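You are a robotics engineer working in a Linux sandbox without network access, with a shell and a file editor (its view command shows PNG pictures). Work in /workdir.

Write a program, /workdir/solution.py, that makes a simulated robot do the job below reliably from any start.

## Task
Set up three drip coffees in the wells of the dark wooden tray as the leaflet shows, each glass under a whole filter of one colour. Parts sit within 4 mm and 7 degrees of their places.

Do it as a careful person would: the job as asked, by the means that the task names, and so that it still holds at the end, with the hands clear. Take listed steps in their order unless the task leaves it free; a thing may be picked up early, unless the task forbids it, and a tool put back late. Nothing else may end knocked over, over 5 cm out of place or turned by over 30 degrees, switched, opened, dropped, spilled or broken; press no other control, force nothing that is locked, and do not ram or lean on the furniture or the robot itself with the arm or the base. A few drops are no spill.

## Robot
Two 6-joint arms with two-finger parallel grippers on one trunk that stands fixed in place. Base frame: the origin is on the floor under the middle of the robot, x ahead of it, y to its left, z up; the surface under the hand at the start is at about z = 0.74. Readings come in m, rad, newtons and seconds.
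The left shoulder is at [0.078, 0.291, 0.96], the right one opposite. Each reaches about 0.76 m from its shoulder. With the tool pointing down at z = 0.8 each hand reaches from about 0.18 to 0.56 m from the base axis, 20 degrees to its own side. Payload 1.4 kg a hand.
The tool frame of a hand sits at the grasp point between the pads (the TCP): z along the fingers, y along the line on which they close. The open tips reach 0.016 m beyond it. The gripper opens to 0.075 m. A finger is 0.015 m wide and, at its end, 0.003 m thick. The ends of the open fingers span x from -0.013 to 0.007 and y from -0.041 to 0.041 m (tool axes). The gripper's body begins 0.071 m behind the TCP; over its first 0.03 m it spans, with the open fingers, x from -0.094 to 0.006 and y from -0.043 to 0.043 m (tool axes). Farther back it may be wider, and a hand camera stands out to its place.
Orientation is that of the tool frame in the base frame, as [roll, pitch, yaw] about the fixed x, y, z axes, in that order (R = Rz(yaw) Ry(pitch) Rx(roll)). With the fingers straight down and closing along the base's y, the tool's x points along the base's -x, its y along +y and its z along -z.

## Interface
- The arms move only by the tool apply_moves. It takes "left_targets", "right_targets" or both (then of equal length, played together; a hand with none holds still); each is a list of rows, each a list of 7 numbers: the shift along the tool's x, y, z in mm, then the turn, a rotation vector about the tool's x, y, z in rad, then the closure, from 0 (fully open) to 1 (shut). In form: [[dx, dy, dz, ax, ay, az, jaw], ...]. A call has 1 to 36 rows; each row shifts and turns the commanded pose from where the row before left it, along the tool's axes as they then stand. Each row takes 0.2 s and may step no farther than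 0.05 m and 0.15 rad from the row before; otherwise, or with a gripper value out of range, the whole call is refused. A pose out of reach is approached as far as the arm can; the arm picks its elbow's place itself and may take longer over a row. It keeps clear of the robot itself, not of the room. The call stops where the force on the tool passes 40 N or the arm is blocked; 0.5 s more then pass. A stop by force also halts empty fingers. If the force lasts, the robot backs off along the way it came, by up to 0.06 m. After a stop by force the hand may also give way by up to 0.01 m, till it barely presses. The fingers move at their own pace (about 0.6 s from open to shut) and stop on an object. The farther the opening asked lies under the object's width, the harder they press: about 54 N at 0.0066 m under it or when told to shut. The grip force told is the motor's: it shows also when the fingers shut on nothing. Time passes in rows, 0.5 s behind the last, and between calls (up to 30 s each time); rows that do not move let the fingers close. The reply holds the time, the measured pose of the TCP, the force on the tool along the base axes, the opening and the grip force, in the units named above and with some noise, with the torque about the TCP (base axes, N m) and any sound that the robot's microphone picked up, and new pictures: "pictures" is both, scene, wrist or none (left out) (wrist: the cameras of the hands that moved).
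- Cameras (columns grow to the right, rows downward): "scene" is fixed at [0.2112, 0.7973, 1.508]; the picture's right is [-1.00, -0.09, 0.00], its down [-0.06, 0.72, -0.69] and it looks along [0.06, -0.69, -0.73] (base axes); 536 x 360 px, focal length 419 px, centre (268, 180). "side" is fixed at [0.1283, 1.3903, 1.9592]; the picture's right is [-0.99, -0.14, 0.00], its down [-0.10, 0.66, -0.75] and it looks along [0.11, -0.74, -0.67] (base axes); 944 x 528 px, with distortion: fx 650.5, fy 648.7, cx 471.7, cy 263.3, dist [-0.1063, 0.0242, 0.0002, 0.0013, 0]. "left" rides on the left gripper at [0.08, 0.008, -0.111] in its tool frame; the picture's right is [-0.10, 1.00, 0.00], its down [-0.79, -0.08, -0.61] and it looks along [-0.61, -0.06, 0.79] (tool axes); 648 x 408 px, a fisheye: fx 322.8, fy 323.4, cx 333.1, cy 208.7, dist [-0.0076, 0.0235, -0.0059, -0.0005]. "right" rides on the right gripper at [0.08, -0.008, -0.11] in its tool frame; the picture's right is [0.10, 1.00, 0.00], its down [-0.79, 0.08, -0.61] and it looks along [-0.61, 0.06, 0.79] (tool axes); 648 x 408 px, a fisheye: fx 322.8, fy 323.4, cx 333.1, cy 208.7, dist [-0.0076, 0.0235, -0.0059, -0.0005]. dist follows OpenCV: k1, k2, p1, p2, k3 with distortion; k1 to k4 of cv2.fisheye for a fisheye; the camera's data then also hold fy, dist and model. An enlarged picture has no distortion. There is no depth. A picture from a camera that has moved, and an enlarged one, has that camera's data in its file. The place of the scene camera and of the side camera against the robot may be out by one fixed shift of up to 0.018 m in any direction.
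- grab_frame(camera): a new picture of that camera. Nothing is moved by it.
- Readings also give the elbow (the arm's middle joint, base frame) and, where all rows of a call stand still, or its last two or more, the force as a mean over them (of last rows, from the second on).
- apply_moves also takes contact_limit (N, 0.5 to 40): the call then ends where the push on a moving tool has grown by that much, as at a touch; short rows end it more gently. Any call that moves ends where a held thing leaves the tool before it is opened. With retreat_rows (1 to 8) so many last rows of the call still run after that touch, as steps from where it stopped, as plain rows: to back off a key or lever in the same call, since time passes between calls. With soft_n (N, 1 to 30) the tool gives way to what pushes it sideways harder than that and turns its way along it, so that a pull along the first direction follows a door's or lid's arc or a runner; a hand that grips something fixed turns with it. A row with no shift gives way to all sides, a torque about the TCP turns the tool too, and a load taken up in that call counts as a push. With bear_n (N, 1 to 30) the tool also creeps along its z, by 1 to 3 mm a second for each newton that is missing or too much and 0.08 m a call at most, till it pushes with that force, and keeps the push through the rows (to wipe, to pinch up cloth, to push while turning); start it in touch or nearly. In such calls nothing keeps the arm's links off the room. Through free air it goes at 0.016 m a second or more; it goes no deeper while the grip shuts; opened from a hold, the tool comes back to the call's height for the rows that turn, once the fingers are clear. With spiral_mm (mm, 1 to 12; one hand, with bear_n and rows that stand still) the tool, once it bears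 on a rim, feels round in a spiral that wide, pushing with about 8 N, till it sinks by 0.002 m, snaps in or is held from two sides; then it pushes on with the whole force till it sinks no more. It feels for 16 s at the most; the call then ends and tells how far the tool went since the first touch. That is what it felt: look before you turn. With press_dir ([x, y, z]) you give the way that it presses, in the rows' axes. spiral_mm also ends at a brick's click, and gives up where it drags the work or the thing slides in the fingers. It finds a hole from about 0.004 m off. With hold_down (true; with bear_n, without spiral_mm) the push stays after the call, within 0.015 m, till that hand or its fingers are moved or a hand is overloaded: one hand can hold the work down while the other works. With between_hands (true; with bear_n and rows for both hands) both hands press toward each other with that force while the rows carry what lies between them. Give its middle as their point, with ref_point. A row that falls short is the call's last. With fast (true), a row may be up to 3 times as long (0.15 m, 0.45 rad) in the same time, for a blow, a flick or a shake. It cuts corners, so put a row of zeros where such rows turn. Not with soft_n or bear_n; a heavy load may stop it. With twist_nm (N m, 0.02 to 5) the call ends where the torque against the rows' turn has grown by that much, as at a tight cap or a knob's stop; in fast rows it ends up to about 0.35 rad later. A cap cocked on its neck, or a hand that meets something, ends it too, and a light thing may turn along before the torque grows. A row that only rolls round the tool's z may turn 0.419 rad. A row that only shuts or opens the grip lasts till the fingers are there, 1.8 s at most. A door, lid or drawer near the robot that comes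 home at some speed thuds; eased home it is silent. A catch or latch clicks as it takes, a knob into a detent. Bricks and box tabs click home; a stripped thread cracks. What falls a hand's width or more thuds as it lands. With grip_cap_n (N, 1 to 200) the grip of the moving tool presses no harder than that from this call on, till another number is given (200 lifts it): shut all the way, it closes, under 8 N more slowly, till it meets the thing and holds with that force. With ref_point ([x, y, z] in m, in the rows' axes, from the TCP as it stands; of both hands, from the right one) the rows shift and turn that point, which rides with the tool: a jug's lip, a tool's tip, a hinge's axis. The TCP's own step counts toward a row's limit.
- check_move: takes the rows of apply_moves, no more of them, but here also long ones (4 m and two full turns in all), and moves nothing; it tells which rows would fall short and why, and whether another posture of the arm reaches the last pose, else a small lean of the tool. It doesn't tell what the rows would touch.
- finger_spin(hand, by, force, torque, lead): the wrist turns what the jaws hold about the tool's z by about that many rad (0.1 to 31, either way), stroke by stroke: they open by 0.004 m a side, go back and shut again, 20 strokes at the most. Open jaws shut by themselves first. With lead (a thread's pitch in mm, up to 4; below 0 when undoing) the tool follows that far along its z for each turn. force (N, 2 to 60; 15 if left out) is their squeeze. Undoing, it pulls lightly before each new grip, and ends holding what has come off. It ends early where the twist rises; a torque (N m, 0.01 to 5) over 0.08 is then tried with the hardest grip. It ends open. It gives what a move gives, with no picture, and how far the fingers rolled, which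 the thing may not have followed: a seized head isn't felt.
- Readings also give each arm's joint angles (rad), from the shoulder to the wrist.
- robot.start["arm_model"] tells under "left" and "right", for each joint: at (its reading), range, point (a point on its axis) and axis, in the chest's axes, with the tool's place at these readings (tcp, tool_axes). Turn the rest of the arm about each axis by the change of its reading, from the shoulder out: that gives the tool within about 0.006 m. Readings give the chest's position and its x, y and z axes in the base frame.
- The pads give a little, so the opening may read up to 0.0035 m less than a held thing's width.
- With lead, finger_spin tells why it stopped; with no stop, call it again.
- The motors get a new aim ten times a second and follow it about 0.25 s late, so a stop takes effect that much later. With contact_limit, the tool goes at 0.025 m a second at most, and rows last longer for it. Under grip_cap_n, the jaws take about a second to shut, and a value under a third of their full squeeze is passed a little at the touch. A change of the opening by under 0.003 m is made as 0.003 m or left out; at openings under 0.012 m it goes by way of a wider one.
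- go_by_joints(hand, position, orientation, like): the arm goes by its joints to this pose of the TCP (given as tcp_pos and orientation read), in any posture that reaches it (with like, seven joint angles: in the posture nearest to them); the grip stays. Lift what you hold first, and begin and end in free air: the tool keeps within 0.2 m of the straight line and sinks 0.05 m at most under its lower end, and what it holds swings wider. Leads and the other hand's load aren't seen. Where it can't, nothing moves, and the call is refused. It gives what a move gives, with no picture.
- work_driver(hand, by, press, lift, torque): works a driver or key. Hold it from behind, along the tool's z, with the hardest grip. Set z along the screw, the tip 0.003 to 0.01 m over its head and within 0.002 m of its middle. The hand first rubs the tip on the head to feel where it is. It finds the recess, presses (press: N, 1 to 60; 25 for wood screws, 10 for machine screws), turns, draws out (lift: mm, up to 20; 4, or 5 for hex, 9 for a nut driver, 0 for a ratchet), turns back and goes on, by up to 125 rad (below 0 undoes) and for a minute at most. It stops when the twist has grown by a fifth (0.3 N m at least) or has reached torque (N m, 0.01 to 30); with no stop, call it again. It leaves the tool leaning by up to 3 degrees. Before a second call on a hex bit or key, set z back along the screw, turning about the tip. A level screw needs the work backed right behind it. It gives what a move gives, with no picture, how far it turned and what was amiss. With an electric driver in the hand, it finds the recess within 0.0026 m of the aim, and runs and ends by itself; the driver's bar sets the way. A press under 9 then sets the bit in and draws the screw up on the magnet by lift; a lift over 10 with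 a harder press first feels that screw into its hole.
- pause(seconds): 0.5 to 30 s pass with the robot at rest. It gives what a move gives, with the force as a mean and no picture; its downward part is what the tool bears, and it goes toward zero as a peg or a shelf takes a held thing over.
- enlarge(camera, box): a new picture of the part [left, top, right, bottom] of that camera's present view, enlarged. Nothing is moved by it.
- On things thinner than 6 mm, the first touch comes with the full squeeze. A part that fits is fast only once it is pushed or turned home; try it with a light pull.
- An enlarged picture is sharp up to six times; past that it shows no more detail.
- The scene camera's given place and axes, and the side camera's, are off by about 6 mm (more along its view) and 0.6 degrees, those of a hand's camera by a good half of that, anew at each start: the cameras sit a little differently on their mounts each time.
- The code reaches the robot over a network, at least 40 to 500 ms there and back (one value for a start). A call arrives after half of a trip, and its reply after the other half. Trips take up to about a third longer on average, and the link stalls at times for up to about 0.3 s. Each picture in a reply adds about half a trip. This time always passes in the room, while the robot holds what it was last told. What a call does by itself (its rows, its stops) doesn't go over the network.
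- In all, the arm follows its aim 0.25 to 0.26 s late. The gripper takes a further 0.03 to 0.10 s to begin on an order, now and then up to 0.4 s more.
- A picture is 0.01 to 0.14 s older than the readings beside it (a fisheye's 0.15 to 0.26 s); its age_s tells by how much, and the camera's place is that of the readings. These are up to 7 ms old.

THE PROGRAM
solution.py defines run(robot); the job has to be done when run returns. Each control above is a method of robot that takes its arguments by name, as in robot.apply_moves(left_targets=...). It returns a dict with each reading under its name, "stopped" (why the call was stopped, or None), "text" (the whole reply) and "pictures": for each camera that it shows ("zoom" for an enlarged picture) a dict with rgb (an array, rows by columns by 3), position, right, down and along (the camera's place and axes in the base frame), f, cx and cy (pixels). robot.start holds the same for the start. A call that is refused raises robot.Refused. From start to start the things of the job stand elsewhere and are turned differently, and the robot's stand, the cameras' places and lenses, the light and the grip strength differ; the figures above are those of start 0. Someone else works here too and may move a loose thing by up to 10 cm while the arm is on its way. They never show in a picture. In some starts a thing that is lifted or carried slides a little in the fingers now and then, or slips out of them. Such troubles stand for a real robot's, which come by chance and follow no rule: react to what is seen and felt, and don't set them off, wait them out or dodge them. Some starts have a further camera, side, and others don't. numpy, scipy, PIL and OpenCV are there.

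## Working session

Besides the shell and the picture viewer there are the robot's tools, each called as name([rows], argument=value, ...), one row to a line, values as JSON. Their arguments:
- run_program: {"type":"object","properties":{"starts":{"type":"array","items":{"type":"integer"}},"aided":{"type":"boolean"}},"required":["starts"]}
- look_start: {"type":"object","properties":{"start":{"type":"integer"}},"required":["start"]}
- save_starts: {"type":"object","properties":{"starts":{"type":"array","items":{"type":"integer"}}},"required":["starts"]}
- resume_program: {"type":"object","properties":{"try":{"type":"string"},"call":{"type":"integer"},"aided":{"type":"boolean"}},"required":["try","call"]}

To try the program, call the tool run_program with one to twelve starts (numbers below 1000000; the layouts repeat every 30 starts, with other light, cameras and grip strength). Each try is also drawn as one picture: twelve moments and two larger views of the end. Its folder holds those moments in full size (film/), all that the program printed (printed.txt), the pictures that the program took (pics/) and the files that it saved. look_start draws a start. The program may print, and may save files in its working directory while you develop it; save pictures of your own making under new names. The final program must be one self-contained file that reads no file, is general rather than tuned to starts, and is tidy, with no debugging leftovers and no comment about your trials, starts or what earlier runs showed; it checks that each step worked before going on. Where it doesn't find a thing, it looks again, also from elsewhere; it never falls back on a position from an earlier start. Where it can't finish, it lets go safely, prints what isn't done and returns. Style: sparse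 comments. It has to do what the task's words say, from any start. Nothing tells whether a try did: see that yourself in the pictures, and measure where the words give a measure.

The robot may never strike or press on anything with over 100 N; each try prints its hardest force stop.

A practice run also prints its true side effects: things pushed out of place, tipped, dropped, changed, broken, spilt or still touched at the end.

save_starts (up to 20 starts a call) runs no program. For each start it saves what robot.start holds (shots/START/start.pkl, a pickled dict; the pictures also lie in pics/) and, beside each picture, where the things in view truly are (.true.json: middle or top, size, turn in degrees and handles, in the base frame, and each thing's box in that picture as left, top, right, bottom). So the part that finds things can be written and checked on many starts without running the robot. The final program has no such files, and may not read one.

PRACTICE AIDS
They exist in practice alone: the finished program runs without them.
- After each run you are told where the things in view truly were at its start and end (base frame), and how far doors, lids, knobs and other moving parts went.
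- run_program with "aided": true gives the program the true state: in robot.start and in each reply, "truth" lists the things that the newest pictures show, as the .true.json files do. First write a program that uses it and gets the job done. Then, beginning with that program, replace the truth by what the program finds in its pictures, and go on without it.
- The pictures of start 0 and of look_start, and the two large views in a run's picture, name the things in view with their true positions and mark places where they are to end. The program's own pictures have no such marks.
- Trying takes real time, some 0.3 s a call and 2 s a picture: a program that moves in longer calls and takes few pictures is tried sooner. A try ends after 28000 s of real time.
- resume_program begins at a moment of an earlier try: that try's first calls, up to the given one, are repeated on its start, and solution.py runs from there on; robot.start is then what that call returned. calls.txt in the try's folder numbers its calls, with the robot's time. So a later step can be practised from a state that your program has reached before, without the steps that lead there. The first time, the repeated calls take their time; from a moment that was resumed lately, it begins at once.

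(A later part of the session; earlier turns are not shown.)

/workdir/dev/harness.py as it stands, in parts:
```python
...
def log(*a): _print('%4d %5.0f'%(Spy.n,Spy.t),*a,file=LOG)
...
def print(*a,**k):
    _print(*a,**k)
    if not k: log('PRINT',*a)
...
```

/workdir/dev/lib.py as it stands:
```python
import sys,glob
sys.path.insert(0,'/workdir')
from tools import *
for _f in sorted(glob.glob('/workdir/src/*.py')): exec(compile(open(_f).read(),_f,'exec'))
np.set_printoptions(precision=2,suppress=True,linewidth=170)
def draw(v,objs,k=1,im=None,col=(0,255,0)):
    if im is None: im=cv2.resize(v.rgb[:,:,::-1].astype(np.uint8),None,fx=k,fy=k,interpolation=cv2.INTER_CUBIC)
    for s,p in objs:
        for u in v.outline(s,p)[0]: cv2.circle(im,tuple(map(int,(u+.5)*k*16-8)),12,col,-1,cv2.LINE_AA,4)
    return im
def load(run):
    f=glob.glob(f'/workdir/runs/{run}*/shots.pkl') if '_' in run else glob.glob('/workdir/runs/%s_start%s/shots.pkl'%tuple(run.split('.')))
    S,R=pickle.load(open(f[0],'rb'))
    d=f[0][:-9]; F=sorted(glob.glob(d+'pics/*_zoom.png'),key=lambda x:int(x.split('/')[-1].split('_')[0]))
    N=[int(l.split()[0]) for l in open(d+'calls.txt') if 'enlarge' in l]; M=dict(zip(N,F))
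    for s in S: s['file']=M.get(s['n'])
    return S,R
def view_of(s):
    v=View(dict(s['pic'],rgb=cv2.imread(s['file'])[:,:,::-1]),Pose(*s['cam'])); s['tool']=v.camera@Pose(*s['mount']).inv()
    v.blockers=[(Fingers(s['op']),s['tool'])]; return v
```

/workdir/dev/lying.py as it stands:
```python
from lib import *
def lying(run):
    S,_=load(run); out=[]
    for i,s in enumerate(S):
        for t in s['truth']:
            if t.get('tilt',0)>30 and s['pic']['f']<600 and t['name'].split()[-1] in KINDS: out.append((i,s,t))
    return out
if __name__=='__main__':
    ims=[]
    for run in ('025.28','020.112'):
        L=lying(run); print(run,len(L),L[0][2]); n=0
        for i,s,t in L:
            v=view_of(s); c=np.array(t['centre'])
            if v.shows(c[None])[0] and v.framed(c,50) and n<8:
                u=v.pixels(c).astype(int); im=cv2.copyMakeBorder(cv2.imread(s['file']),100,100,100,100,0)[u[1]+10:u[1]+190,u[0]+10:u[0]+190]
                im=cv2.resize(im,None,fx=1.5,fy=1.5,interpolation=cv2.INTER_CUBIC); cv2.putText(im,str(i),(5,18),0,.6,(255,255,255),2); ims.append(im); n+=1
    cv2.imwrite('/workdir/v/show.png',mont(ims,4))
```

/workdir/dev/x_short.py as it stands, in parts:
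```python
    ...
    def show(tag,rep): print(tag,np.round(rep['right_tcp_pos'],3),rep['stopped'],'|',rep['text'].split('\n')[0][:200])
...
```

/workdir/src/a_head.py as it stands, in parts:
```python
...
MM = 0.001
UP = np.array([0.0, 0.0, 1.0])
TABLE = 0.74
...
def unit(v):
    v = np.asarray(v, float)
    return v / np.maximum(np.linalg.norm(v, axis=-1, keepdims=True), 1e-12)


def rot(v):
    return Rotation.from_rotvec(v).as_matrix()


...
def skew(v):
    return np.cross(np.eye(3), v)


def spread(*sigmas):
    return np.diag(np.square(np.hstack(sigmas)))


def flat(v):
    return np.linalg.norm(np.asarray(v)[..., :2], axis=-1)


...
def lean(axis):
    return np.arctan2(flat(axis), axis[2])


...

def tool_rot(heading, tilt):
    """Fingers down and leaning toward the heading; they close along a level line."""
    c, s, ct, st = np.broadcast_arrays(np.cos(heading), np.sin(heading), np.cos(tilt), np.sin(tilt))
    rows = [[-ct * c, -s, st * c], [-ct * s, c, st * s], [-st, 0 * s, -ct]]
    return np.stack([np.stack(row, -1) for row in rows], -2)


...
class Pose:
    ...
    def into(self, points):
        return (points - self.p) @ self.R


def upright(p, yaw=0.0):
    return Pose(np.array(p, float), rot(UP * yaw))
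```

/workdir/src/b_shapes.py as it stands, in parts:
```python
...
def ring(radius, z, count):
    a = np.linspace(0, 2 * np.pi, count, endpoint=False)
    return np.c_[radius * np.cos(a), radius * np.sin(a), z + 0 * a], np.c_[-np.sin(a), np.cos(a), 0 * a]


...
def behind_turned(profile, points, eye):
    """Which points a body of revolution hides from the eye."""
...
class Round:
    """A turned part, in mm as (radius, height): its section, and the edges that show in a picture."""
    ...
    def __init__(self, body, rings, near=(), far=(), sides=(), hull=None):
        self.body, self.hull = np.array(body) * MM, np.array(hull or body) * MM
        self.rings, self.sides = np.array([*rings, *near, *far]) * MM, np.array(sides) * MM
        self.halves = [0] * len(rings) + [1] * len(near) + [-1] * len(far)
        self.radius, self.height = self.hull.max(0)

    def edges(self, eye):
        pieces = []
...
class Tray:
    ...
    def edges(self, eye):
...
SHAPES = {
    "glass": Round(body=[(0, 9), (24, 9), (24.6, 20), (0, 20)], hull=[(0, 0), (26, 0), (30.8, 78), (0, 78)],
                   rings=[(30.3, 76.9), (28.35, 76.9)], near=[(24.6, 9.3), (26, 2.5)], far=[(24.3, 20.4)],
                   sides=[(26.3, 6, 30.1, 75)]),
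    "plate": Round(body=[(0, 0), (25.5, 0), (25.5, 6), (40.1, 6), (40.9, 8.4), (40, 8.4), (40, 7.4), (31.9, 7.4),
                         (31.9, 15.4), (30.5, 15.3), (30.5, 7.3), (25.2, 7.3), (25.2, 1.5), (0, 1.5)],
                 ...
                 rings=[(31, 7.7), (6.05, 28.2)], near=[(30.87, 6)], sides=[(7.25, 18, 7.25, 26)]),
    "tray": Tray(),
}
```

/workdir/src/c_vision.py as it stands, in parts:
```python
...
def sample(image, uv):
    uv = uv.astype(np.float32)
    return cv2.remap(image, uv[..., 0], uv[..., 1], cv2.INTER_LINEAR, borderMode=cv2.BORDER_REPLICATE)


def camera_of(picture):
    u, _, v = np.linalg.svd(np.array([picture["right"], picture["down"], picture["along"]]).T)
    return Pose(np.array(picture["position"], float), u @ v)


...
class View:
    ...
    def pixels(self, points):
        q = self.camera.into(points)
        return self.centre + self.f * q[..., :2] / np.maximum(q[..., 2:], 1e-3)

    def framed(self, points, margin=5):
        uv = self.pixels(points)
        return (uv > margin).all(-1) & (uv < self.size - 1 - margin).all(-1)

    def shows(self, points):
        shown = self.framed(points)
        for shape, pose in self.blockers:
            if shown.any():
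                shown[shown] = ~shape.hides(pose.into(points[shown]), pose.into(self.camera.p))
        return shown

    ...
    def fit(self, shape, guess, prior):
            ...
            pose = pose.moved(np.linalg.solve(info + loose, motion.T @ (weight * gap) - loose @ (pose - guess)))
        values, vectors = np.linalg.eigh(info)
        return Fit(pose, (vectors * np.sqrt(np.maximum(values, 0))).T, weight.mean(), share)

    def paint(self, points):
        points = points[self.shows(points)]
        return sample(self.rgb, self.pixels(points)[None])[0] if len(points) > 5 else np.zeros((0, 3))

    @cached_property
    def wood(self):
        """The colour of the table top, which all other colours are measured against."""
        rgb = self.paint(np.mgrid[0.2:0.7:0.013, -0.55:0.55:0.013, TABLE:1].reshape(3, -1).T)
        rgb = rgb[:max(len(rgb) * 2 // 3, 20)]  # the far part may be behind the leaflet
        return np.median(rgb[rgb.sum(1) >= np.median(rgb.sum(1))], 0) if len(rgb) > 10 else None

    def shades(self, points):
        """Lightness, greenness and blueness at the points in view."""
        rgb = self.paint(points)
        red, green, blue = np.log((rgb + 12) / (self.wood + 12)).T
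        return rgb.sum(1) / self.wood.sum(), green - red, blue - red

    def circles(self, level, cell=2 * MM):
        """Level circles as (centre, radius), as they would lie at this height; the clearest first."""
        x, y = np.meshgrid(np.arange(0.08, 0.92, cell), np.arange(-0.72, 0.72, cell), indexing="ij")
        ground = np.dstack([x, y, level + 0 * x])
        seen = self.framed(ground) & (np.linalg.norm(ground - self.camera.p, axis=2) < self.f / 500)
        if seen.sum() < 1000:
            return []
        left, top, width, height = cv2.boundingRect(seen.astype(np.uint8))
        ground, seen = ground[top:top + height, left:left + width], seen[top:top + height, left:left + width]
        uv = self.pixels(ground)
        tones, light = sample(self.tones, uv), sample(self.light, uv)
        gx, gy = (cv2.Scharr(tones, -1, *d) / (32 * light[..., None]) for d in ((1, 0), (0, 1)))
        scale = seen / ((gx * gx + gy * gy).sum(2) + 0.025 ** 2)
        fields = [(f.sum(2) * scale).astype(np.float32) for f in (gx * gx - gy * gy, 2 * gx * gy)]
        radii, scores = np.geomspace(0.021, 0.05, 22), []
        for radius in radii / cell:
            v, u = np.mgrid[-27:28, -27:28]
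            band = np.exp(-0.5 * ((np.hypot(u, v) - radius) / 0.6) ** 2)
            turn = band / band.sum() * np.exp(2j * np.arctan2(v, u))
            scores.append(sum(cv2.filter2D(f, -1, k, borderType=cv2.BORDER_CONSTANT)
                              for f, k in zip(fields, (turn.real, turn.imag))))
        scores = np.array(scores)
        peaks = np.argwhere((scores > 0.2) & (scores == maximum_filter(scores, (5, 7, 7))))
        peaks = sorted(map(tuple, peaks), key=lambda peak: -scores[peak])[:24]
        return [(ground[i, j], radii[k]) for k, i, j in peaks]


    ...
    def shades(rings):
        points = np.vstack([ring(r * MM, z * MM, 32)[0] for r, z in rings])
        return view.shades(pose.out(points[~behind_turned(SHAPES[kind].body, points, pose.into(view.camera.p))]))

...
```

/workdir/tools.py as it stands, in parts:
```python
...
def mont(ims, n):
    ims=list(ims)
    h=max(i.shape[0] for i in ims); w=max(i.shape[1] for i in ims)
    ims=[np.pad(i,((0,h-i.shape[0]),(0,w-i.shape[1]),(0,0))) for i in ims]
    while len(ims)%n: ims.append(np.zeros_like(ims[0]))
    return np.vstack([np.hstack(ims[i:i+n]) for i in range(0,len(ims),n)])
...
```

```bash
cd /workdir; python3 - <<'EOF'
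import sys; sys.path.insert(0,'dev'); from ed import *
sub(A,'''def tool_rot(heading, tilt):''','''def azimuth(v):
    return np.arctan2(v[..., 1], v[..., 0])


def tool_rot(heading, tilt):''')
sub(B,'''        self.radius, self.height = self.hull.max(0)
''','''        self.radius, self.height = self.hull.max(0)
        self.middle = UP * self.height / 2
''')
sub(B,'''    "tray": Tray(),
}''','''    "tray": Tray(),
}
TOPPLED = {  # how those that can lie on their sides show then, and how far they lean
    "glass": (Round(body=[(0, 9), (24, 9), (24.6, 20), (0, 20)], hull=[(0, 0), (26, 0), (30.8, 78), (0, 78)],
                    rings=[(30.3, 77.3), (24.4, 20.3)], near=[(24.3, 9.3), (26, 1)], sides=[(26.3, 6, 30.6, 76)]), 1.51),
    "chamber": (SHAPES["chamber"], 1.535),
}''')
sub(C,'''    def circles(self, level, cell=2 * MM):''','''    @cached_property
    def milky(self):
        red, _, blue = np.log((self.rgb + 12) / (self.wood + 12)).transpose(2, 0, 1)
        return ((self.rgb.sum(2) > 0.96 * self.wood.sum()) & (blue - red > 0.03)).astype(np.float32)

    def milk_band(self, pose):
        """Where the side of the milk shows in a glass at this pose."""
        points = np.vstack([ring(0.0248, z, 16)[0] for z in (0.012, 0.017)])
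        return self.pixels(pose.out(points[~behind_turned(SHAPES["glass"].body, points, pose.into(self.camera.p))]))

    def toppled(self, kind, cell=0.05):
        """Poses at which a part lying on the table would match the picture; the clearest first."""
        shape, slant = TOPPLED[kind]
        field = cv2.GaussianBlur(grain(self.tones, self.light, 0.012), (0, 0), 1.3)
        shifts = np.mgrid[-0.5:0.5:21j, -0.5:0.5:21j, 0:1].reshape(3, -1).T * cell
        spots = np.mgrid[0.2:0.8:cell, -0.65:0.66:cell, TABLE + 0.029:1].reshape(3, -1).T
        found = []
        for spot in spots[self.shows(spots) & (np.linalg.norm(spots - self.camera.p, axis=1) < 0.45)]:
            moves = (self.pixels(spot + shifts) - self.pixels(spot))[:, None]
            for R in rot(ring(1.0, 0.0, 36)[1] * slant):
                pose, weight = Pose(spot - R @ shape.middle, R), 1.0
                if kind == "glass" and len(band := self.milk_band(pose)):
                    weight = np.minimum(sample(self.milky, moves + band).mean(1) / 0.7, 1.0)
                if np.max(weight) > 0.55:
                    points, along = (v[::3] for v in shape.edges(pose.into(self.camera.p)))
                    uv = self.pixels(pose.out(points))
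                    u, v = unit(self.pixels(pose.out(points + along * 1e-4)) - uv).T
                    match = (sample(field, moves + uv) * np.c_[v * v - u * u, -2 * u * v]).sum(2).mean(1) * weight
                    found.append((match.max(), Pose(pose.p + shifts[match.argmax()], R)))
        return [pose for _, pose in sorted(found, key=lambda entry: -entry[0])]

    def circles(self, level, cell=2 * MM):''')
cut(C,"        tones, light = sample(self.tones, uv), sample(self.light, uv)\n","        radii, scores = np.geomspace",
'''        fields = cv2.split(grain(sample(self.tones, uv), sample(self.light, uv), 0.025) * seen[..., None])
''')
sub(C,'''def camera_of(picture):''','''def grain(tones, light, faint):
    """The direction of the edges at each pixel, as the cosine and sine of twice their normal's angle."""
    gx, gy = (cv2.Scharr(tones, -1, *d) / (32 * light[..., None]) for d in ((1, 0), (0, 1)))
    turn = np.dstack([(gx * gx - gy * gy).sum(2), 2 * (gx * gy).sum(2)])
    return (turn / ((gx * gx + gy * gy).sum(2, keepdims=True) + faint ** 2)).astype(np.float32)


def camera_of(picture):''')
EOF
cat > dev/t_top.py <<'EOF'
from lying import *
import time, multiprocessing as mp
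cv2.setNumThreads(1)
def one(a):
    run,i=a; S,_=load(run); s=S[i]; t=[t for t in s['truth'] if t.get('tilt',0)>30][0]; kind=t['name'].split()[-1]
    v=view_of(s); v.blockers.append((Stand,upright([0,0,0]))); c=np.array(t['centre']); shape,sl=TOPPLED[kind]
    vis=v.shows(c[None])[0] and v.framed(c,40) and np.linalg.norm(c-v.camera.p)<.43
    t0=time.process_time(); H=v.toppled(kind); t1=time.process_time()
    K=[p for p in s['parts'] if p[0]!='tray' and flat(p[2]-c)>.03]
    H=[h for h in H if all(flat(h.out(shape.middle)-p[2])>.045 for p in K)]
    base=list(v.blockers); out=[]; n=0
    for r,p in enumerate(H[:30]):
        m=p.out(shape.middle)
        v.blockers=base+[(SHAPES[q[0]],Pose(q[2],q[3])) for q in K if flat(q[2]-m)<.15]
        L=np.eye(6); L[:3,3:]=skew(p.R@shape.middle)
        f=v.fit(shape,p,L@spread([.004]*3,[.03,.03,.1])@L.T)
        if f and f.share>.6:
            b=v.milk_band(f.pose); g=sample(v.milky,b[None]).mean() if len(b) else 0
            m=f.pose.out(shape.middle); P=np.vstack([ring(.052,0,32)[0],ring(.064,0,32)[0]])+[m[0],m[1],TABLE]; li,gr,bl=v.shades(P)
            wd=np.mean((li>.5)&(abs(gr)<.15)&(abs(bl)<.22))
            out.append((f.quality,r,g,wd,np.linalg.norm(m-c)*1e3,np.degrees(azimuth(f.pose.R[:,2])),np.degrees(lean(f.pose.R[:,2])),(m[2]-.769)*1e3,m[0],m[1]))
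    out=[o for o in out if o[2]>.5 and o[3]>.3 or kind!='glass']
    out.sort(reverse=True); az=(t['yaw']+92+180)%360-180
    ok=lambda o:o[4]<15 and abs(o[5]-az)<15; good=[o for o in out if ok(o)]; bad=[o for o in out if not ok(o)]
    fm=lambda o:'q%.2f r%d g%.2f w%.2f d%.0f az%.0f l%.0f z%.0f (%.2f %.2f)'%o[0] if o else '-'
    return '%s %d %s %.2f %.0f+%.0fs | %s | %s'%(run,i,'V' if vis else '.',np.linalg.norm(c-v.camera.p),t1-t0,time.process_time()-t1,fm(good),fm(bad))
if __name__=='__main__':
    J=[(run,i) for run in sys.argv[1:] for i,s,t in lying(run)[:19]]
    with mp.Pool(2) as P:
        for r in P.imap(one,J):
            if r: print(r,flush=True)
EOF
cd dev; timeout 560 python3 t_top.py 025.28 020.112
```

```text
025.28 32 V 0.29 3+3s | q0.46 r0 g0.70 w1.00 d6 az-110 l86 z-5 (0.40 0.12) | q0.34 r24 g0.56 w0.93 d20 az-180 l91 z-4 (0.38 0.11)
025.28 33 V 0.31 2+3s | q0.47 r22 g0.56 w0.95 d4 az-110 l86 z-2 (0.40 0.12) | q0.25 r6 g0.57 w0.86 d269 az89 l85 z-0 (0.48 -0.13)
025.28 34 V 0.33 3+3s | q0.39 r0 g0.72 w1.00 d5 az-110 l84 z-4 (0.40 0.12) | q0.39 r4 g0.61 w0.92 d13 az-94 l89 z-2 (0.41 0.12)
025.28 35 V 0.29 3+3s | q0.52 r21 g0.50 w0.98 d2 az-110 l85 z0 (0.40 0.12) | q0.41 r7 g0.96 w0.87 d294 az-0 l89 z-1 (0.29 -0.15)
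025.28 36 V 0.34 3+3s | q0.43 r2 g0.57 w0.98 d7 az-110 l85 z-5 (0.40 0.12) | q0.41 r21 g0.67 w0.96 d13 az180 l93 z-2 (0.38 0.13)
025.28 37 . 0.26 2+3s | - | q0.34 r1 g0.63 w1.00 d353 az88 l88 z3 (0.69 -0.08)
025.28 38 . 0.31 3+3s | - | q0.39 r18 g0.62 w0.50 d350 az-103 l89 z-3 (0.74 0.14)
025.28 39 V 0.36 1+3s | - | q0.36 r21 g0.71 w0.86 d302 az0 l80 z-9 (0.22 -0.12)
025.28 40 . 0.38 2+3s | - | q0.30 r0 g0.75 w0.66 d169 az1 l88 z-3 (0.24 0.05)
025.28 41 . 0.51 3+3s | - | q0.39 r2 g0.74 w0.97 d497 az4 l83 z2 (0.64 -0.31)
025.28 42 . 0.49 2+3s | - | q0.37 r3 g0.52 w0.94 d358 az-89 l87 z2 (0.69 -0.08)
025.28 43 . 0.52 3+2s | - | q0.40 r20 g0.62 w0.90 d300 az180 l92 z-9 (0.30 -0.16)
025.28 44 . 0.43 2+2s | - | q0.25 r24 g0.87 w1.00 d188 az-87 l88 z-2 (0.48 0.29)
025.28 45 . 0.40 2+3s | - | q0.29 r24 g0.55 w0.84 d340 az-2 l87 z11 (0.70 0.27)
025.28 46 . 0.49 2+3s | - | q0.28 r10 g0.53 w1.00 d496 az-174 l87 z7 (0.43 0.62)
025.28 47 . 0.64 2+3s | - | q0.33 r8 g0.67 w1.00 d665 az0 l89 z0 (0.29 -0.53)
025.28 48 . 0.61 1+3s | - | q0.32 r0 g0.84 w1.00 d520 az19 l89 z-8 (0.66 -0.33)
025.28 49 . 0.69 2+3s | - | q0.32 r7 g0.87 w0.94 d663 az-3 l87 z-0 (0.22 -0.52)
025.28 50 V 0.30 3+3s | q0.46 r0 g0.70 w1.00 d6 az-110 l85 z-5 (0.40 0.12) | q0.35 r5 g0.93 w0.95 d14 az-180 l91 z-3 (0.38 0.12)
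020.112 53 V 0.32 3+3s | q0.50 r8 g0.55 w0.97 d4 az83 l87 z-3 (0.52 0.28) | q0.41 r9 g0.71 w1.00 d244 az-88 l90 z-3 (0.71 0.12)
020.112 54 V 0.38 3+3s | q0.41 r25 g0.60 w0.96 d11 az88 l86 z4 (0.52 0.28) | q0.35 r6 g0.52 w0.95 d260 az3 l90 z16 (0.71 0.10)
020.112 55 V 0.29 4+3s | q0.56 r23 g0.78 w0.90 d4 az83 l87 z-2 (0.52 0.28) | q0.46 r11 g0.56 w0.82 d91 az-180 l86 z-5 (0.44 0.27)
020.112 56 V 0.28 3+3s | q0.54 r16 g0.65 w0.91 d4 az83 l87 z-1 (0.52 0.28) | q0.38 r15 g0.67 w0.88 d226 az-91 l90 z5 (0.75 0.31)
020.112 57 V 0.35 3+3s | q0.46 r6 g0.59 w0.89 d4 az82 l87 z1 (0.52 0.28) | q0.26 r7 g1.00 w1.00 d111 az-0 l88 z-4 (0.44 0.35)
020.112 58 . 0.31 3+3s | - | q0.37 r13 g0.82 w0.69 d316 az-100 l86 z0 (0.74 0.05)
020.112 59 . 0.38 3+3s | - | q0.33 r0 g1.00 w0.91 d336 az0 l87 z-7 (0.36 -0.01)
020.112 60 . 0.42 2+3s | - | q0.53 r10 g1.00 w0.78 d422 az-0 l89 z3 (0.22 -0.00)
020.112 61 . 0.47 2+3s | - | q0.44 r19 g0.88 w0.80 d511 az180 l80 z7 (0.19 -0.10)
020.112 62 . 0.32 2+3s | - | q0.40 r13 g0.60 w0.69 d230 az-111 l83 z3 (0.76 0.30)
020.112 63 V 0.39 2+3s | - | q0.31 r9 g0.82 w0.87 d162 az-177 l87 z1 (0.67 0.36)
020.112 64 . 0.63 2+4s | - | q0.29 r15 g0.55 w0.94 d358 az88 l88 z-3 (0.69 -0.04)
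020.112 65 . 0.66 3+3s | - | q0.26 r25 g0.62 w1.00 d491 az-22 l85 z-0 (0.65 -0.19)
020.112 66 . 0.48 2+3s | - | q0.33 r13 g0.57 w0.87 d153 az-32 l87 z4 (0.48 0.43)
020.112 67 . 0.69 3+3s | - | q0.42 r11 g0.68 w0.78 d488 az180 l91 z-7 (0.29 -0.15)
020.112 68 . 0.76 1+3s | - | q0.21 r11 g0.61 w1.00 d768 az4 l88 z0 (0.63 -0.48)
020.112 69 . 0.80 3+3s | - | q0.32 r13 g0.99 w0.93 d900 az-180 l82 z-2 (0.32 -0.59)
020.112 70 . 0.87 2+2s | - | q0.34 r2 g0.56 w0.77 d805 az0 l84 z5 (0.21 -0.46)
020.112 71 V 0.32 2+2s | q0.50 r2 g0.54 w0.95 d4 az83 l87 z-2 (0.52 0.28) | q0.36 r4 g0.62 w0.91 d259 az-114 l89 z-1 (0.72 0.11)
```

```bash
cd /workdir/dev; cat > /tmp/m.py <<'EOF'
from lying import *
ims=[]
for run,ids in (('025.28',(33,35,39)),('020.112',(54,55,63))):
    S,_=load(run)
    for i in ids:
        v=view_of(S[i]); b=v.rgb[...,2]; r=v.rgb[...,0]; g=v.rgb[...,1]
        k=cv2.medianBlur(np.clip(b,0,255).astype(np.uint8),61).astype(np.float32)
        m=np.clip((b-k)/(k+12)/.3,0,1)
        ims+= [cv2.resize(v.rgb[:,:,::-1].astype(np.uint8),None,fx=.5,fy=.5,interpolation=cv2.INTER_AREA), cv2.resize(cv2.cvtColor((m*255).astype(np.uint8),8),None,fx=.5,fy=.5,interpolation=cv2.INTER_AREA)]
print(ims[0].shape)
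cv2.imwrite('/workdir/v/show.png',mont(ims,4))
EOF
cp /tmp/m.py ./m_tmp.py; python3 m_tmp.py
```

```text
(324, 324, 3)
```

View /workdir/v/show.png

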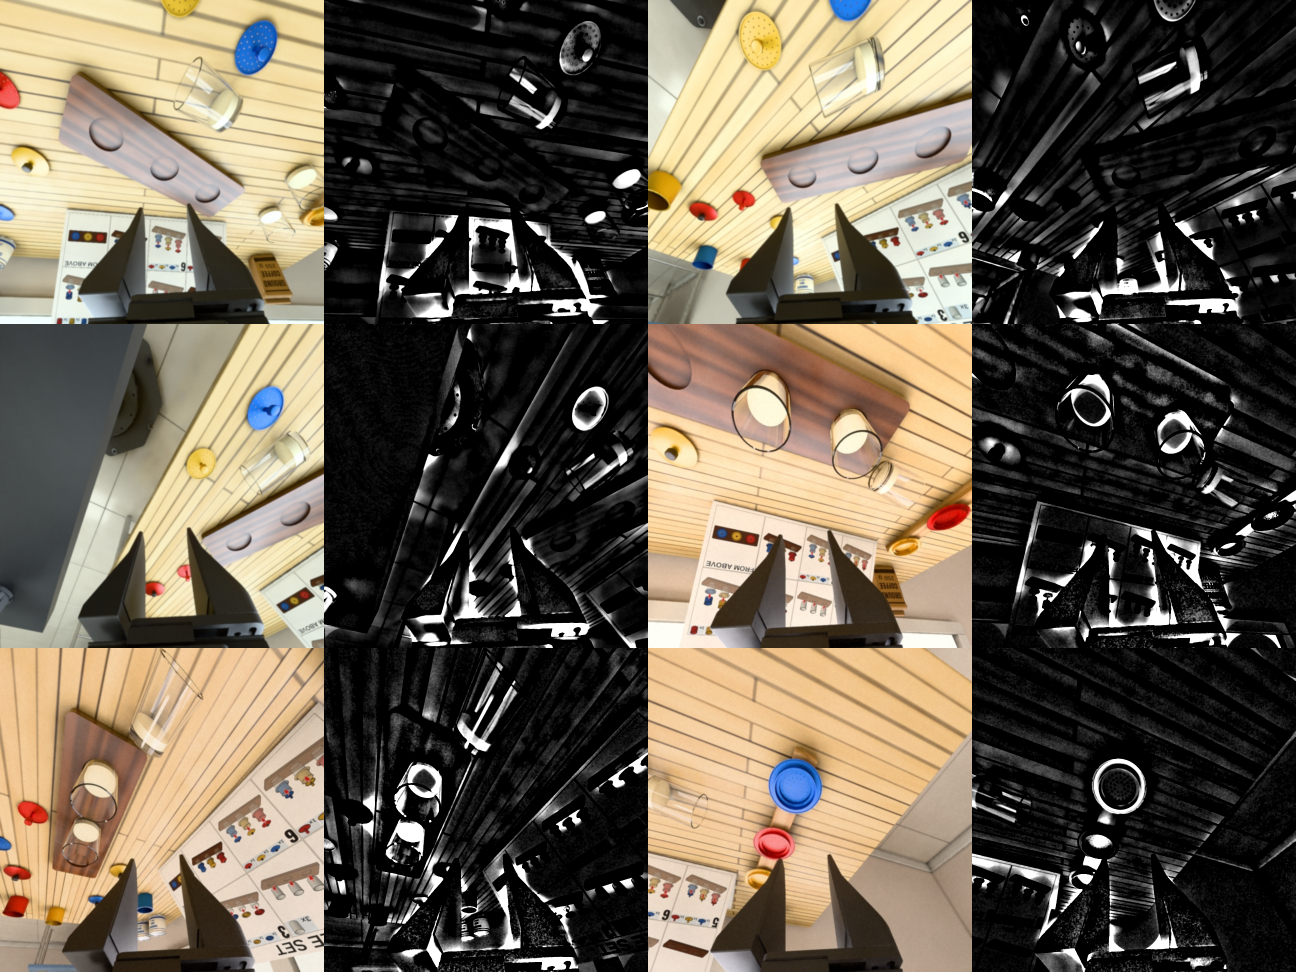

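```bash
cd /workdir; python3 - <<'EOF'
import sys; sys.path.insert(0,'dev'); from ed import *
cut(C,"    @cached_property\n    def milky(self):","    def circles(self, level",'''    @cached_property
    def lone_edges(self):
        """The grain of the picture, less that of stripes like the table's."""
        field = grain(self.tones, self.light, 0.012)
        return cv2.GaussianBlur(field, (0, 0), 1.3) - cv2.GaussianBlur(field, (0, 0), 8)

    @cached_property
    def pallor(self):
        return np.log(self.rgb[..., 2] + 12)

    def lying_match(self, kind, pose, moves):
        """How well a part on its side matches the picture, shifted by each of these moves in pixels."""
        shape, eye, weight = TOPPLED[kind][0], pose.into(self.camera.p), 1.0
        if kind == "glass":
            arc = ring(0.025, 0, 24)[0]
            arc = arc[arc @ unit(eye * [1, 1, 0]) > 0.01]
            foot, milk, wall = (sample(self.pallor, moves + self.pixels(pose.out(arc + UP * z)))
                                for z in (0.0055, 0.0145, 0.026))
            weight = np.clip(np.minimum(milk - foot, milk - wall) / 0.15, -0.5, 1).mean(1).clip(0)
            if weight.max() < 0.3:
                return 0 * weight
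        points, along = (v[::3] for v in shape.edges(eye))
        uv = self.pixels(pose.out(points))
        u, v = unit(self.pixels(pose.out(points + along * 1e-4)) - uv).T
        return (sample(self.lone_edges, moves + uv) * np.c_[v * v - u * u, -2 * u * v]).sum(2).mean(1) * weight

    def toppled(self, kind, cell=0.05):
        """Poses at which a part lying on the table would match the picture; the clearest first."""
        shape, slant = TOPPLED[kind]
        shifts = np.mgrid[-0.5:0.5:26j, -0.5:0.5:26j, 0:1].reshape(3, -1).T * cell
        spots = np.mgrid[0.2:0.8:cell, -0.65:0.66:cell, TABLE + 0.029:1].reshape(3, -1).T
        found = []
        for spot in spots[self.shows(spots) & (np.linalg.norm(spots - self.camera.p, axis=1) < 0.45)]:
            moves = (self.pixels(spot + shifts) - self.pixels(spot))[:, None]
            for R in rot(ring(1.0, 0.0, 48)[1] * slant):
                match = self.lying_match(kind, Pose(spot - R @ shape.middle, R), moves)
                found.append((match.max(), Pose(spot - R @ shape.middle + shifts[match.argmax()], R)))
        return [pose for _, pose in sorted(found, key=lambda entry: -entry[0])]

''')
EOF
cat > dev/t_top.py <<'EOF'
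from lying import *
import time, multiprocessing as mp
cv2.setNumThreads(1)
def one(a):
    run,i=a; S,_=load(run); s=S[i]; t=[t for t in s['truth'] if t.get('tilt',0)>30][0]; kind=t['name'].split()[-1]
    v=view_of(s); v.blockers.append((Stand,upright([0,0,0]))); c=np.array(t['centre']); shape,sl=TOPPLED[kind]
    vis=v.shows(c[None])[0] and v.framed(c,40) and np.linalg.norm(c-v.camera.p)<.43
    t0=time.process_time(); H=v.toppled(kind); t1=time.process_time()
    K=[p for p in s['parts'] if p[0]!='tray' and flat(p[2]-c)>.03]
    H=[h for h in H if all(flat(h.out(shape.middle)-p[2])>.045 for p in K)]
    base=list(v.blockers); out=[]; n=0
    for r,p in enumerate(H[:15]):
        m=p.out(shape.middle)
        v.blockers=base+[(SHAPES[q[0]],Pose(q[2],q[3])) for q in K if flat(q[2]-m)<.15]
        L=np.eye(6); L[:3,3:]=skew(p.R@shape.middle)
        f=v.fit(shape,p,L@spread([.003]*3,[.02,.02,.07])@L.T)
        if f and f.share>.6:
            g=v.lying_match(kind,f.pose,np.mgrid[-1:2,-1:2].reshape(2,-1).T[:,None]).max()
            m=f.pose.out(shape.middle); P=np.vstack([ring(.052,0,32)[0],ring(.064,0,32)[0]])+[m[0],m[1],TABLE]; li,gr,bl=v.shades(P)
            wd=np.mean((li>.5)&(abs(gr)<.15)&(abs(bl)<.22))
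            out.append((g,f.quality,r,wd,np.linalg.norm(m-c)*1e3,np.degrees(azimuth(f.pose.R[:,2])),np.degrees(lean(f.pose.R[:,2])),(m[2]-.769)*1e3,m[0],m[1]))
    out=[o for o in out if o[3]>.3 or kind!='glass']
    out.sort(reverse=True); az=(t['yaw']+92+180)%360-180
    ok=lambda o:o[4]<15 and abs(o[5]-az)<15; good=[o for o in out if ok(o)]; bad=[o for o in out if not ok(o)]
    fm=lambda o:'m%.3f q%.2f r%d w%.2f d%.0f az%.0f l%.0f z%.0f (%.2f %.2f)'%o[0] if o else '-'
    return '%s %d %s %.2f %.0f+%.0fs | %s | %s'%(run,i,'V' if vis else '.',np.linalg.norm(c-v.camera.p),t1-t0,time.process_time()-t1,fm(good),fm(bad))
if __name__=='__main__':
    J=[(run,i) for run in sys.argv[1:] for i,s,t in lying(run)[:19]]
    with mp.Pool(2) as P:
        for r in P.imap(one,J):
            if r: print(r,flush=True)
EOF
cd dev; timeout 560 python3 t_top.py 025.28 020.112
```

```text
025.28 32 V 0.29 3+2s | m0.250 q0.44 r3 w1.00 d3 az-110 l87 z-1 (0.40 0.12) | m0.127 q0.26 r6 w0.86 d17 az-24 l86 z3 (0.40 0.11)
025.28 33 V 0.31 2+2s | m0.328 q0.47 r7 w0.95 d4 az-110 l86 z-2 (0.40 0.12) | m0.117 q0.20 r6 w0.95 d18 az171 l84 z2 (0.38 0.13)
025.28 34 V 0.33 3+2s | m0.236 q0.39 r4 w1.00 d5 az-110 l84 z-3 (0.40 0.12) | m0.143 q0.26 r8 w0.67 d48 az-18 l87 z-4 (0.43 0.09)
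025.28 35 V 0.29 3+2s | - | m0.099 q0.34 r0 w0.98 d301 az0 l85 z-5 (0.36 -0.18)
025.28 36 V 0.34 3+1s | m0.175 q0.41 r7 w1.00 d6 az-111 l85 z-4 (0.40 0.12) | m0.106 q0.33 r11 w0.78 d371 az80 l88 z1 (0.52 0.47)
025.28 37 . 0.26 2+1s | - | m0.065 q0.24 r3 w0.38 d387 az87 l84 z0 (0.77 0.02)
025.28 38 . 0.31 2+1s | - | m0.086 q0.28 r1 w0.47 d359 az93 l87 z8 (0.75 0.15)
025.28 39 V 0.36 2+1s | - | m0.131 q0.29 r0 w1.00 d278 az-3 l88 z0 (0.28 -0.13)
025.28 40 . 0.38 3+2s | - | m0.089 q0.23 r14 w1.00 d48 az-7 l87 z-4 (0.35 0.10)
025.28 41 . 0.51 3+2s | - | m0.143 q0.32 r1 w0.95 d364 az-0 l86 z-3 (0.36 -0.24)
025.28 42 . 0.49 2+1s | - | m0.073 q0.34 r6 w0.64 d384 az105 l84 z4 (0.72 -0.08)
025.28 43 . 0.52 3+1s | - | m0.167 q0.37 r12 w1.00 d193 az-178 l86 z-0 (0.26 -0.02)
025.28 44 . 0.43 3+2s | - | m0.108 q0.24 r6 w0.95 d328 az-8 l88 z-0 (0.40 0.45)
025.28 45 . 0.40 2+2s | - | m0.046 q0.18 r0 w0.97 d388 az97 l86 z-4 (0.52 0.49)
025.28 46 . 0.49 2+2s | - | m0.136 q0.32 r1 w0.95 d385 az-180 l87 z-3 (0.24 0.47)
025.28 47 . 0.64 2+2s | - | m0.075 q0.23 r12 w1.00 d727 az-2 l87 z3 (0.52 -0.59)
025.28 48 . 0.61 2+2s | - | m0.083 q0.20 r0 w1.00 d743 az-2 l87 z-1 (0.59 -0.59)
025.28 49 . 0.69 2+2s | - | m0.123 q0.29 r5 w0.98 d666 az5 l85 z2 (0.30 -0.54)
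025.28 50 V 0.30 3+2s | m0.274 q0.47 r2 w1.00 d6 az-110 l86 z-5 (0.40 0.12) | m0.104 q0.26 r6 w0.90 d16 az-25 l86 z5 (0.40 0.11)
020.112 53 V 0.32 3+2s | m0.205 q0.50 r8 w0.97 d4 az83 l87 z-3 (0.52 0.28) | m0.086 q0.24 r13 w0.95 d21 az95 l88 z0 (0.55 0.28)
020.112 54 V 0.38 3+2s | m0.145 q0.39 r4 w0.96 d6 az83 l85 z4 (0.52 0.28) | m0.136 q0.25 r2 w0.92 d35 az-174 l88 z-1 (0.51 0.31)
020.112 55 V 0.29 4+1s | m0.280 q0.55 r5 w0.92 d3 az84 l86 z-1 (0.52 0.28) | m0.149 q0.47 r3 w0.85 d92 az-180 l86 z-9 (0.44 0.27)
020.112 56 V 0.28 3+2s | m0.269 q0.54 r0 w0.91 d4 az83 l87 z-1 (0.52 0.28) | m0.106 q0.34 r2 w0.86 d234 az81 l87 z6 (0.76 0.23)
020.112 57 V 0.35 3+2s | m0.155 q0.46 r10 w0.89 d4 az82 l87 z0 (0.52 0.28) | m0.085 q0.39 r2 w0.89 d182 az-6 l85 z0 (0.49 0.46)
020.112 58 . 0.31 3+1s | - | m0.069 q0.17 r4 w0.38 d325 az-3 l86 z-3 (0.50 -0.04)
020.112 59 . 0.38 3+2s | - | m0.063 q0.36 r6 w0.91 d428 az-0 l87 z-5 (0.36 -0.11)
020.112 60 . 0.42 3+2s | - | m0.110 q0.28 r0 w0.98 d253 az-6 l89 z-5 (0.35 0.10)
020.112 61 . 0.47 2+2s | - | m0.160 q0.39 r10 w0.80 d463 az180 l87 z-1 (0.23 -0.07)
020.112 62 . 0.32 3+1s | - | m0.077 q0.40 r1 w0.78 d230 az-111 l83 z3 (0.76 0.30)
020.112 63 V 0.39 3+2s | - | m0.135 q0.43 r2 w0.84 d206 az20 l88 z-2 (0.48 0.48)
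020.112 64 . 0.63 3+1s | - | m0.109 q0.17 r6 w1.00 d524 az18 l86 z-2 (0.78 -0.18)
020.112 65 . 0.66 3+2s | - | m0.113 q0.32 r10 w0.90 d462 az-0 l89 z-4 (0.36 -0.15)
020.112 66 . 0.48 3+1s | - | m0.111 q0.30 r10 w0.98 d391 az-4 l85 z2 (0.34 0.63)
020.112 67 . 0.69 3+2s | - | m0.190 q0.34 r0 w0.95 d464 az7 l86 z-3 (0.35 -0.15)
020.112 68 . 0.76 2+1s | - | m0.068 q0.18 r3 w1.00 d876 az-3 l88 z-3 (0.59 -0.59)
020.112 69 . 0.80 2+2s | - | m0.053 q0.23 r12 w1.00 d830 az-7 l88 z-3 (0.39 -0.54)
020.112 70 . 0.87 2+2s | - | m0.135 q0.27 r7 w1.00 d786 az3 l85 z-4 (0.34 -0.48)
020.112 71 V 0.32 3+1s | m0.181 q0.49 r4 w0.97 d7 az83 l86 z-6 (0.53 0.29) | m0.073 q0.24 r10 w0.97 d22 az96 l87 z-1 (0.55 0.28)
```

```bash
cd /workdir; python3 - <<'EOF'
import sys; sys.path.insert(0,'dev'); from ed import *
cut(C,"    @cached_property\n    def pallor(self):","    def circles(self, level",'''    def lying_match(self, kind, pose, shifts):
        """How well a part on its side matches the picture, for each of these shifts of its pose."""
        eye, arc = pose.into(self.camera.p), ring(0.025, 0, 20)[0]
        arc = arc[arc @ unit(eye * [1, 1, 0]) > 0.01]
        bands = [pose.out(arc + UP * z) + shifts[:, None] for z in (0.0055, 0.0145, 0.026)]
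        foot, middle, wall = (np.log((sample(self.rgb, self.pixels(band)) + 12) / (self.wood + 12)) for band in bands)
        if kind == "glass":  # the milk is paler than the glass on both sides of it
            match = np.clip((middle - np.maximum(foot, wall))[..., 2] / 0.15, -0.5, 1).mean(1)
        else:
            match = np.minimum(np.abs(wall[..., 2] - wall[..., 0]) / 0.3, 1).mean(1)
        likely = match > 0.3
        if likely.any():
            points, along = (v[::3] for v in TOPPLED[kind][0].edges(eye))
            u, v = unit(self.pixels(pose.out(points + along * 1e-4)) - self.pixels(pose.out(points))).T
            edges = sample(self.lone_edges, self.pixels(pose.out(points) + shifts[likely, None]))
            match[likely] *= (edges * np.c_[v * v - u * u, -2 * u * v]).sum(2).mean(1)
        return match * likely

    def toppled(self, kind, cell=0.05):
        """Poses at which a part lying on the table would match the picture; the clearest first."""
        shape, slant = TOPPLED[kind]
        shifts = np.mgrid[-0.5:0.5:26j, -0.5:0.5:26j, 0:1].reshape(3, -1).T * cell
        spots = np.mgrid[0.2:0.8:cell, -0.65:0.66:cell, TABLE + 0.029:1].reshape(3, -1).T
        found = []
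        for spot in spots[self.shows(spots) & (np.linalg.norm(spots - self.camera.p, axis=1) < 0.42)]:
            for R in rot(ring(1.0, 0.0, 48)[1] * slant):
                match = self.lying_match(kind, Pose(spot - R @ shape.middle, R), shifts)
                found.append((match.max(), Pose(spot - R @ shape.middle + shifts[match.argmax()], R)))
        return [pose for _, pose in sorted(found, key=lambda entry: -entry[0])]

''')
sub('dev/t_top.py',"np.mgrid[-1:2,-1:2].reshape(2,-1).T[:,None]","np.mgrid[-1:2,-1:2,0:1].reshape(3,-1).T*.001")
EOF
cd dev; timeout 560 python3 t_top.py 025.28 020.112
```

```text
025.28 32 V 0.29 2+2s | m0.297 q0.46 r7 w1.00 d6 az-110 l86 z-5 (0.40 0.12) | m0.123 q0.25 r2 w0.90 d17 az-24 l87 z3 (0.40 0.11)
025.28 33 V 0.31 2+2s | m0.356 q0.47 r0 w0.95 d3 az-110 l86 z-2 (0.40 0.12) | m0.110 q0.21 r4 w0.96 d17 az166 l86 z1 (0.38 0.13)
025.28 34 V 0.33 2+2s | m0.252 q0.39 r0 w1.00 d5 az-110 l84 z-4 (0.40 0.12) | m0.138 q0.26 r7 w0.67 d48 az-18 l87 z-4 (0.43 0.09)
025.28 35 V 0.29 2+2s | m0.264 q0.52 r1 w0.98 d2 az-110 l85 z0 (0.40 0.12) | m0.110 q0.23 r5 w0.87 d17 az-20 l88 z3 (0.40 0.11)
025.28 36 V 0.34 3+1s | m0.131 q0.43 r0 w0.98 d7 az-111 l85 z-5 (0.40 0.12) | m0.134 q0.34 r12 w0.75 d369 az80 l87 z3 (0.52 0.47)
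025.28 37 . 0.26 2+1s | - | m0.072 q0.22 r14 w0.70 d102 az150 l85 z-7 (0.49 0.10)
025.28 38 . 0.31 2+1s | - | m0.069 q0.25 r0 w0.98 d347 az90 l87 z-4 (0.69 0.30)
025.28 39 V 0.36 2+1s | m0.055 q0.48 r10 w0.97 d6 az-110 l86 z-4 (0.40 0.12) | m0.130 q0.29 r12 w1.00 d279 az-2 l88 z-0 (0.28 -0.13)
025.28 40 . 0.38 2+2s | - | m0.100 q0.21 r7 w1.00 d230 az3 l89 z-4 (0.33 0.34)
025.28 41 . 0.51 2+1s | - | m0.140 q0.32 r0 w0.95 d364 az-0 l86 z-3 (0.36 -0.24)
025.28 42 . 0.49 2+1s | - | m0.054 q0.32 r2 w0.95 d385 az91 l84 z3 (0.69 -0.13)
025.28 43 . 0.52 3+1s | - | m0.173 q0.36 r2 w0.97 d190 az-178 l86 z-1 (0.26 -0.01)
025.28 44 . 0.43 2+1s | - | m0.099 q0.31 r0 w0.94 d351 az12 l87 z-0 (0.40 0.47)
025.28 45 . 0.40 2+1s | - | m0.062 q0.21 r6 w0.92 d333 az3 l88 z4 (0.52 0.43)
025.28 46 . 0.49 2+1s | - | m0.156 q0.36 r0 w0.94 d395 az-180 l87 z-4 (0.24 0.48)
025.28 47 . 0.64 2+1s | - | m0.087 q0.23 r7 w1.00 d729 az-2 l86 z-0 (0.53 -0.59)
025.28 48 . 0.61 2+2s | - | m0.091 q0.20 r0 w1.00 d744 az-2 l86 z-2 (0.59 -0.59)
025.28 49 . 0.69 2+1s | - | m0.120 q0.28 r7 w0.97 d666 az4 l85 z1 (0.30 -0.54)
025.28 50 V 0.30 2+2s | m0.293 q0.46 r12 w1.00 d6 az-110 l85 z-5 (0.40 0.12) | m0.147 q0.23 r2 w1.00 d50 az69 l88 z-4 (0.41 0.17)
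020.112 53 V 0.32 2+1s | m0.231 q0.49 r1 w0.97 d4 az83 l87 z-3 (0.53 0.28) | m0.064 q0.22 r6 w0.97 d15 az-1 l86 z1 (0.53 0.30)
020.112 54 V 0.38 2+1s | m0.140 q0.40 r7 w0.96 d6 az83 l85 z4 (0.52 0.28) | m0.138 q0.25 r2 w0.91 d36 az-174 l88 z-3 (0.51 0.32)
020.112 55 V 0.29 2+1s | m0.300 q0.55 r1 w0.88 d3 az84 l86 z-0 (0.52 0.28) | m0.143 q0.45 r8 w0.84 d91 az-180 l86 z-5 (0.44 0.27)
020.112 56 V 0.28 2+2s | m0.308 q0.54 r5 w0.91 d4 az83 l87 z-1 (0.52 0.28) | m0.168 q0.30 r2 w0.80 d49 az-97 l86 z-1 (0.52 0.23)
020.112 57 V 0.35 2+1s | m0.156 q0.46 r11 w0.89 d4 az82 l87 z0 (0.52 0.28) | m0.085 q0.40 r7 w0.83 d184 az-6 l86 z-4 (0.49 0.46)
020.112 58 . 0.31 2+1s | - | m0.080 q0.17 r3 w0.38 d327 az-12 l86 z2 (0.50 -0.04)
020.112 59 . 0.38 2+2s | - | m0.092 q0.36 r0 w0.89 d429 az-0 l87 z-6 (0.36 -0.11)
020.112 60 . 0.42 2+1s | - | m0.116 q0.39 r3 w0.97 d369 az180 l91 z-2 (0.29 -0.00)
020.112 61 . 0.47 2+2s | - | m0.154 q0.41 r5 w0.92 d441 az180 l87 z-1 (0.23 -0.04)
020.112 62 . 0.32 2+1s | - | m0.077 q0.30 r4 w0.78 d216 az-58 l87 z-0 (0.71 0.40)
020.112 63 V 0.39 2+1s | - | m0.136 q0.44 r1 w0.84 d206 az20 l88 z-3 (0.48 0.48)
020.112 64 . 0.63 2+1s | - | m0.073 q0.34 r3 w1.00 d515 az-169 l86 z-10 (0.68 -0.21)
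020.112 65 . 0.66 2+2s | - | m0.119 q0.32 r0 w0.94 d462 az-0 l89 z-4 (0.36 -0.15)
020.112 66 . 0.48 2+1s | - | m0.124 q0.40 r2 w1.00 d363 az180 l87 z-3 (0.23 0.49)
020.112 67 . 0.69 2+2s | - | m0.196 q0.34 r0 w0.95 d464 az7 l86 z-3 (0.35 -0.15)
020.112 68 . 0.76 2+1s | - | m0.079 q0.18 r0 w1.00 d876 az-3 l87 z-1 (0.59 -0.59)
020.112 69 . 0.80 2+2s | - | m0.094 q0.29 r0 w0.89 d742 az0 l87 z-5 (0.36 -0.44)
020.112 70 . 0.87 2+2s | - | m0.134 q0.27 r2 w1.00 d786 az4 l85 z-3 (0.34 -0.48)
020.112 71 V 0.32 2+1s | m0.229 q0.50 r1 w0.95 d4 az83 l87 z-2 (0.52 0.28) | m0.084 q0.22 r6 w1.00 d16 az4 l87 z-1 (0.53 0.30)
```

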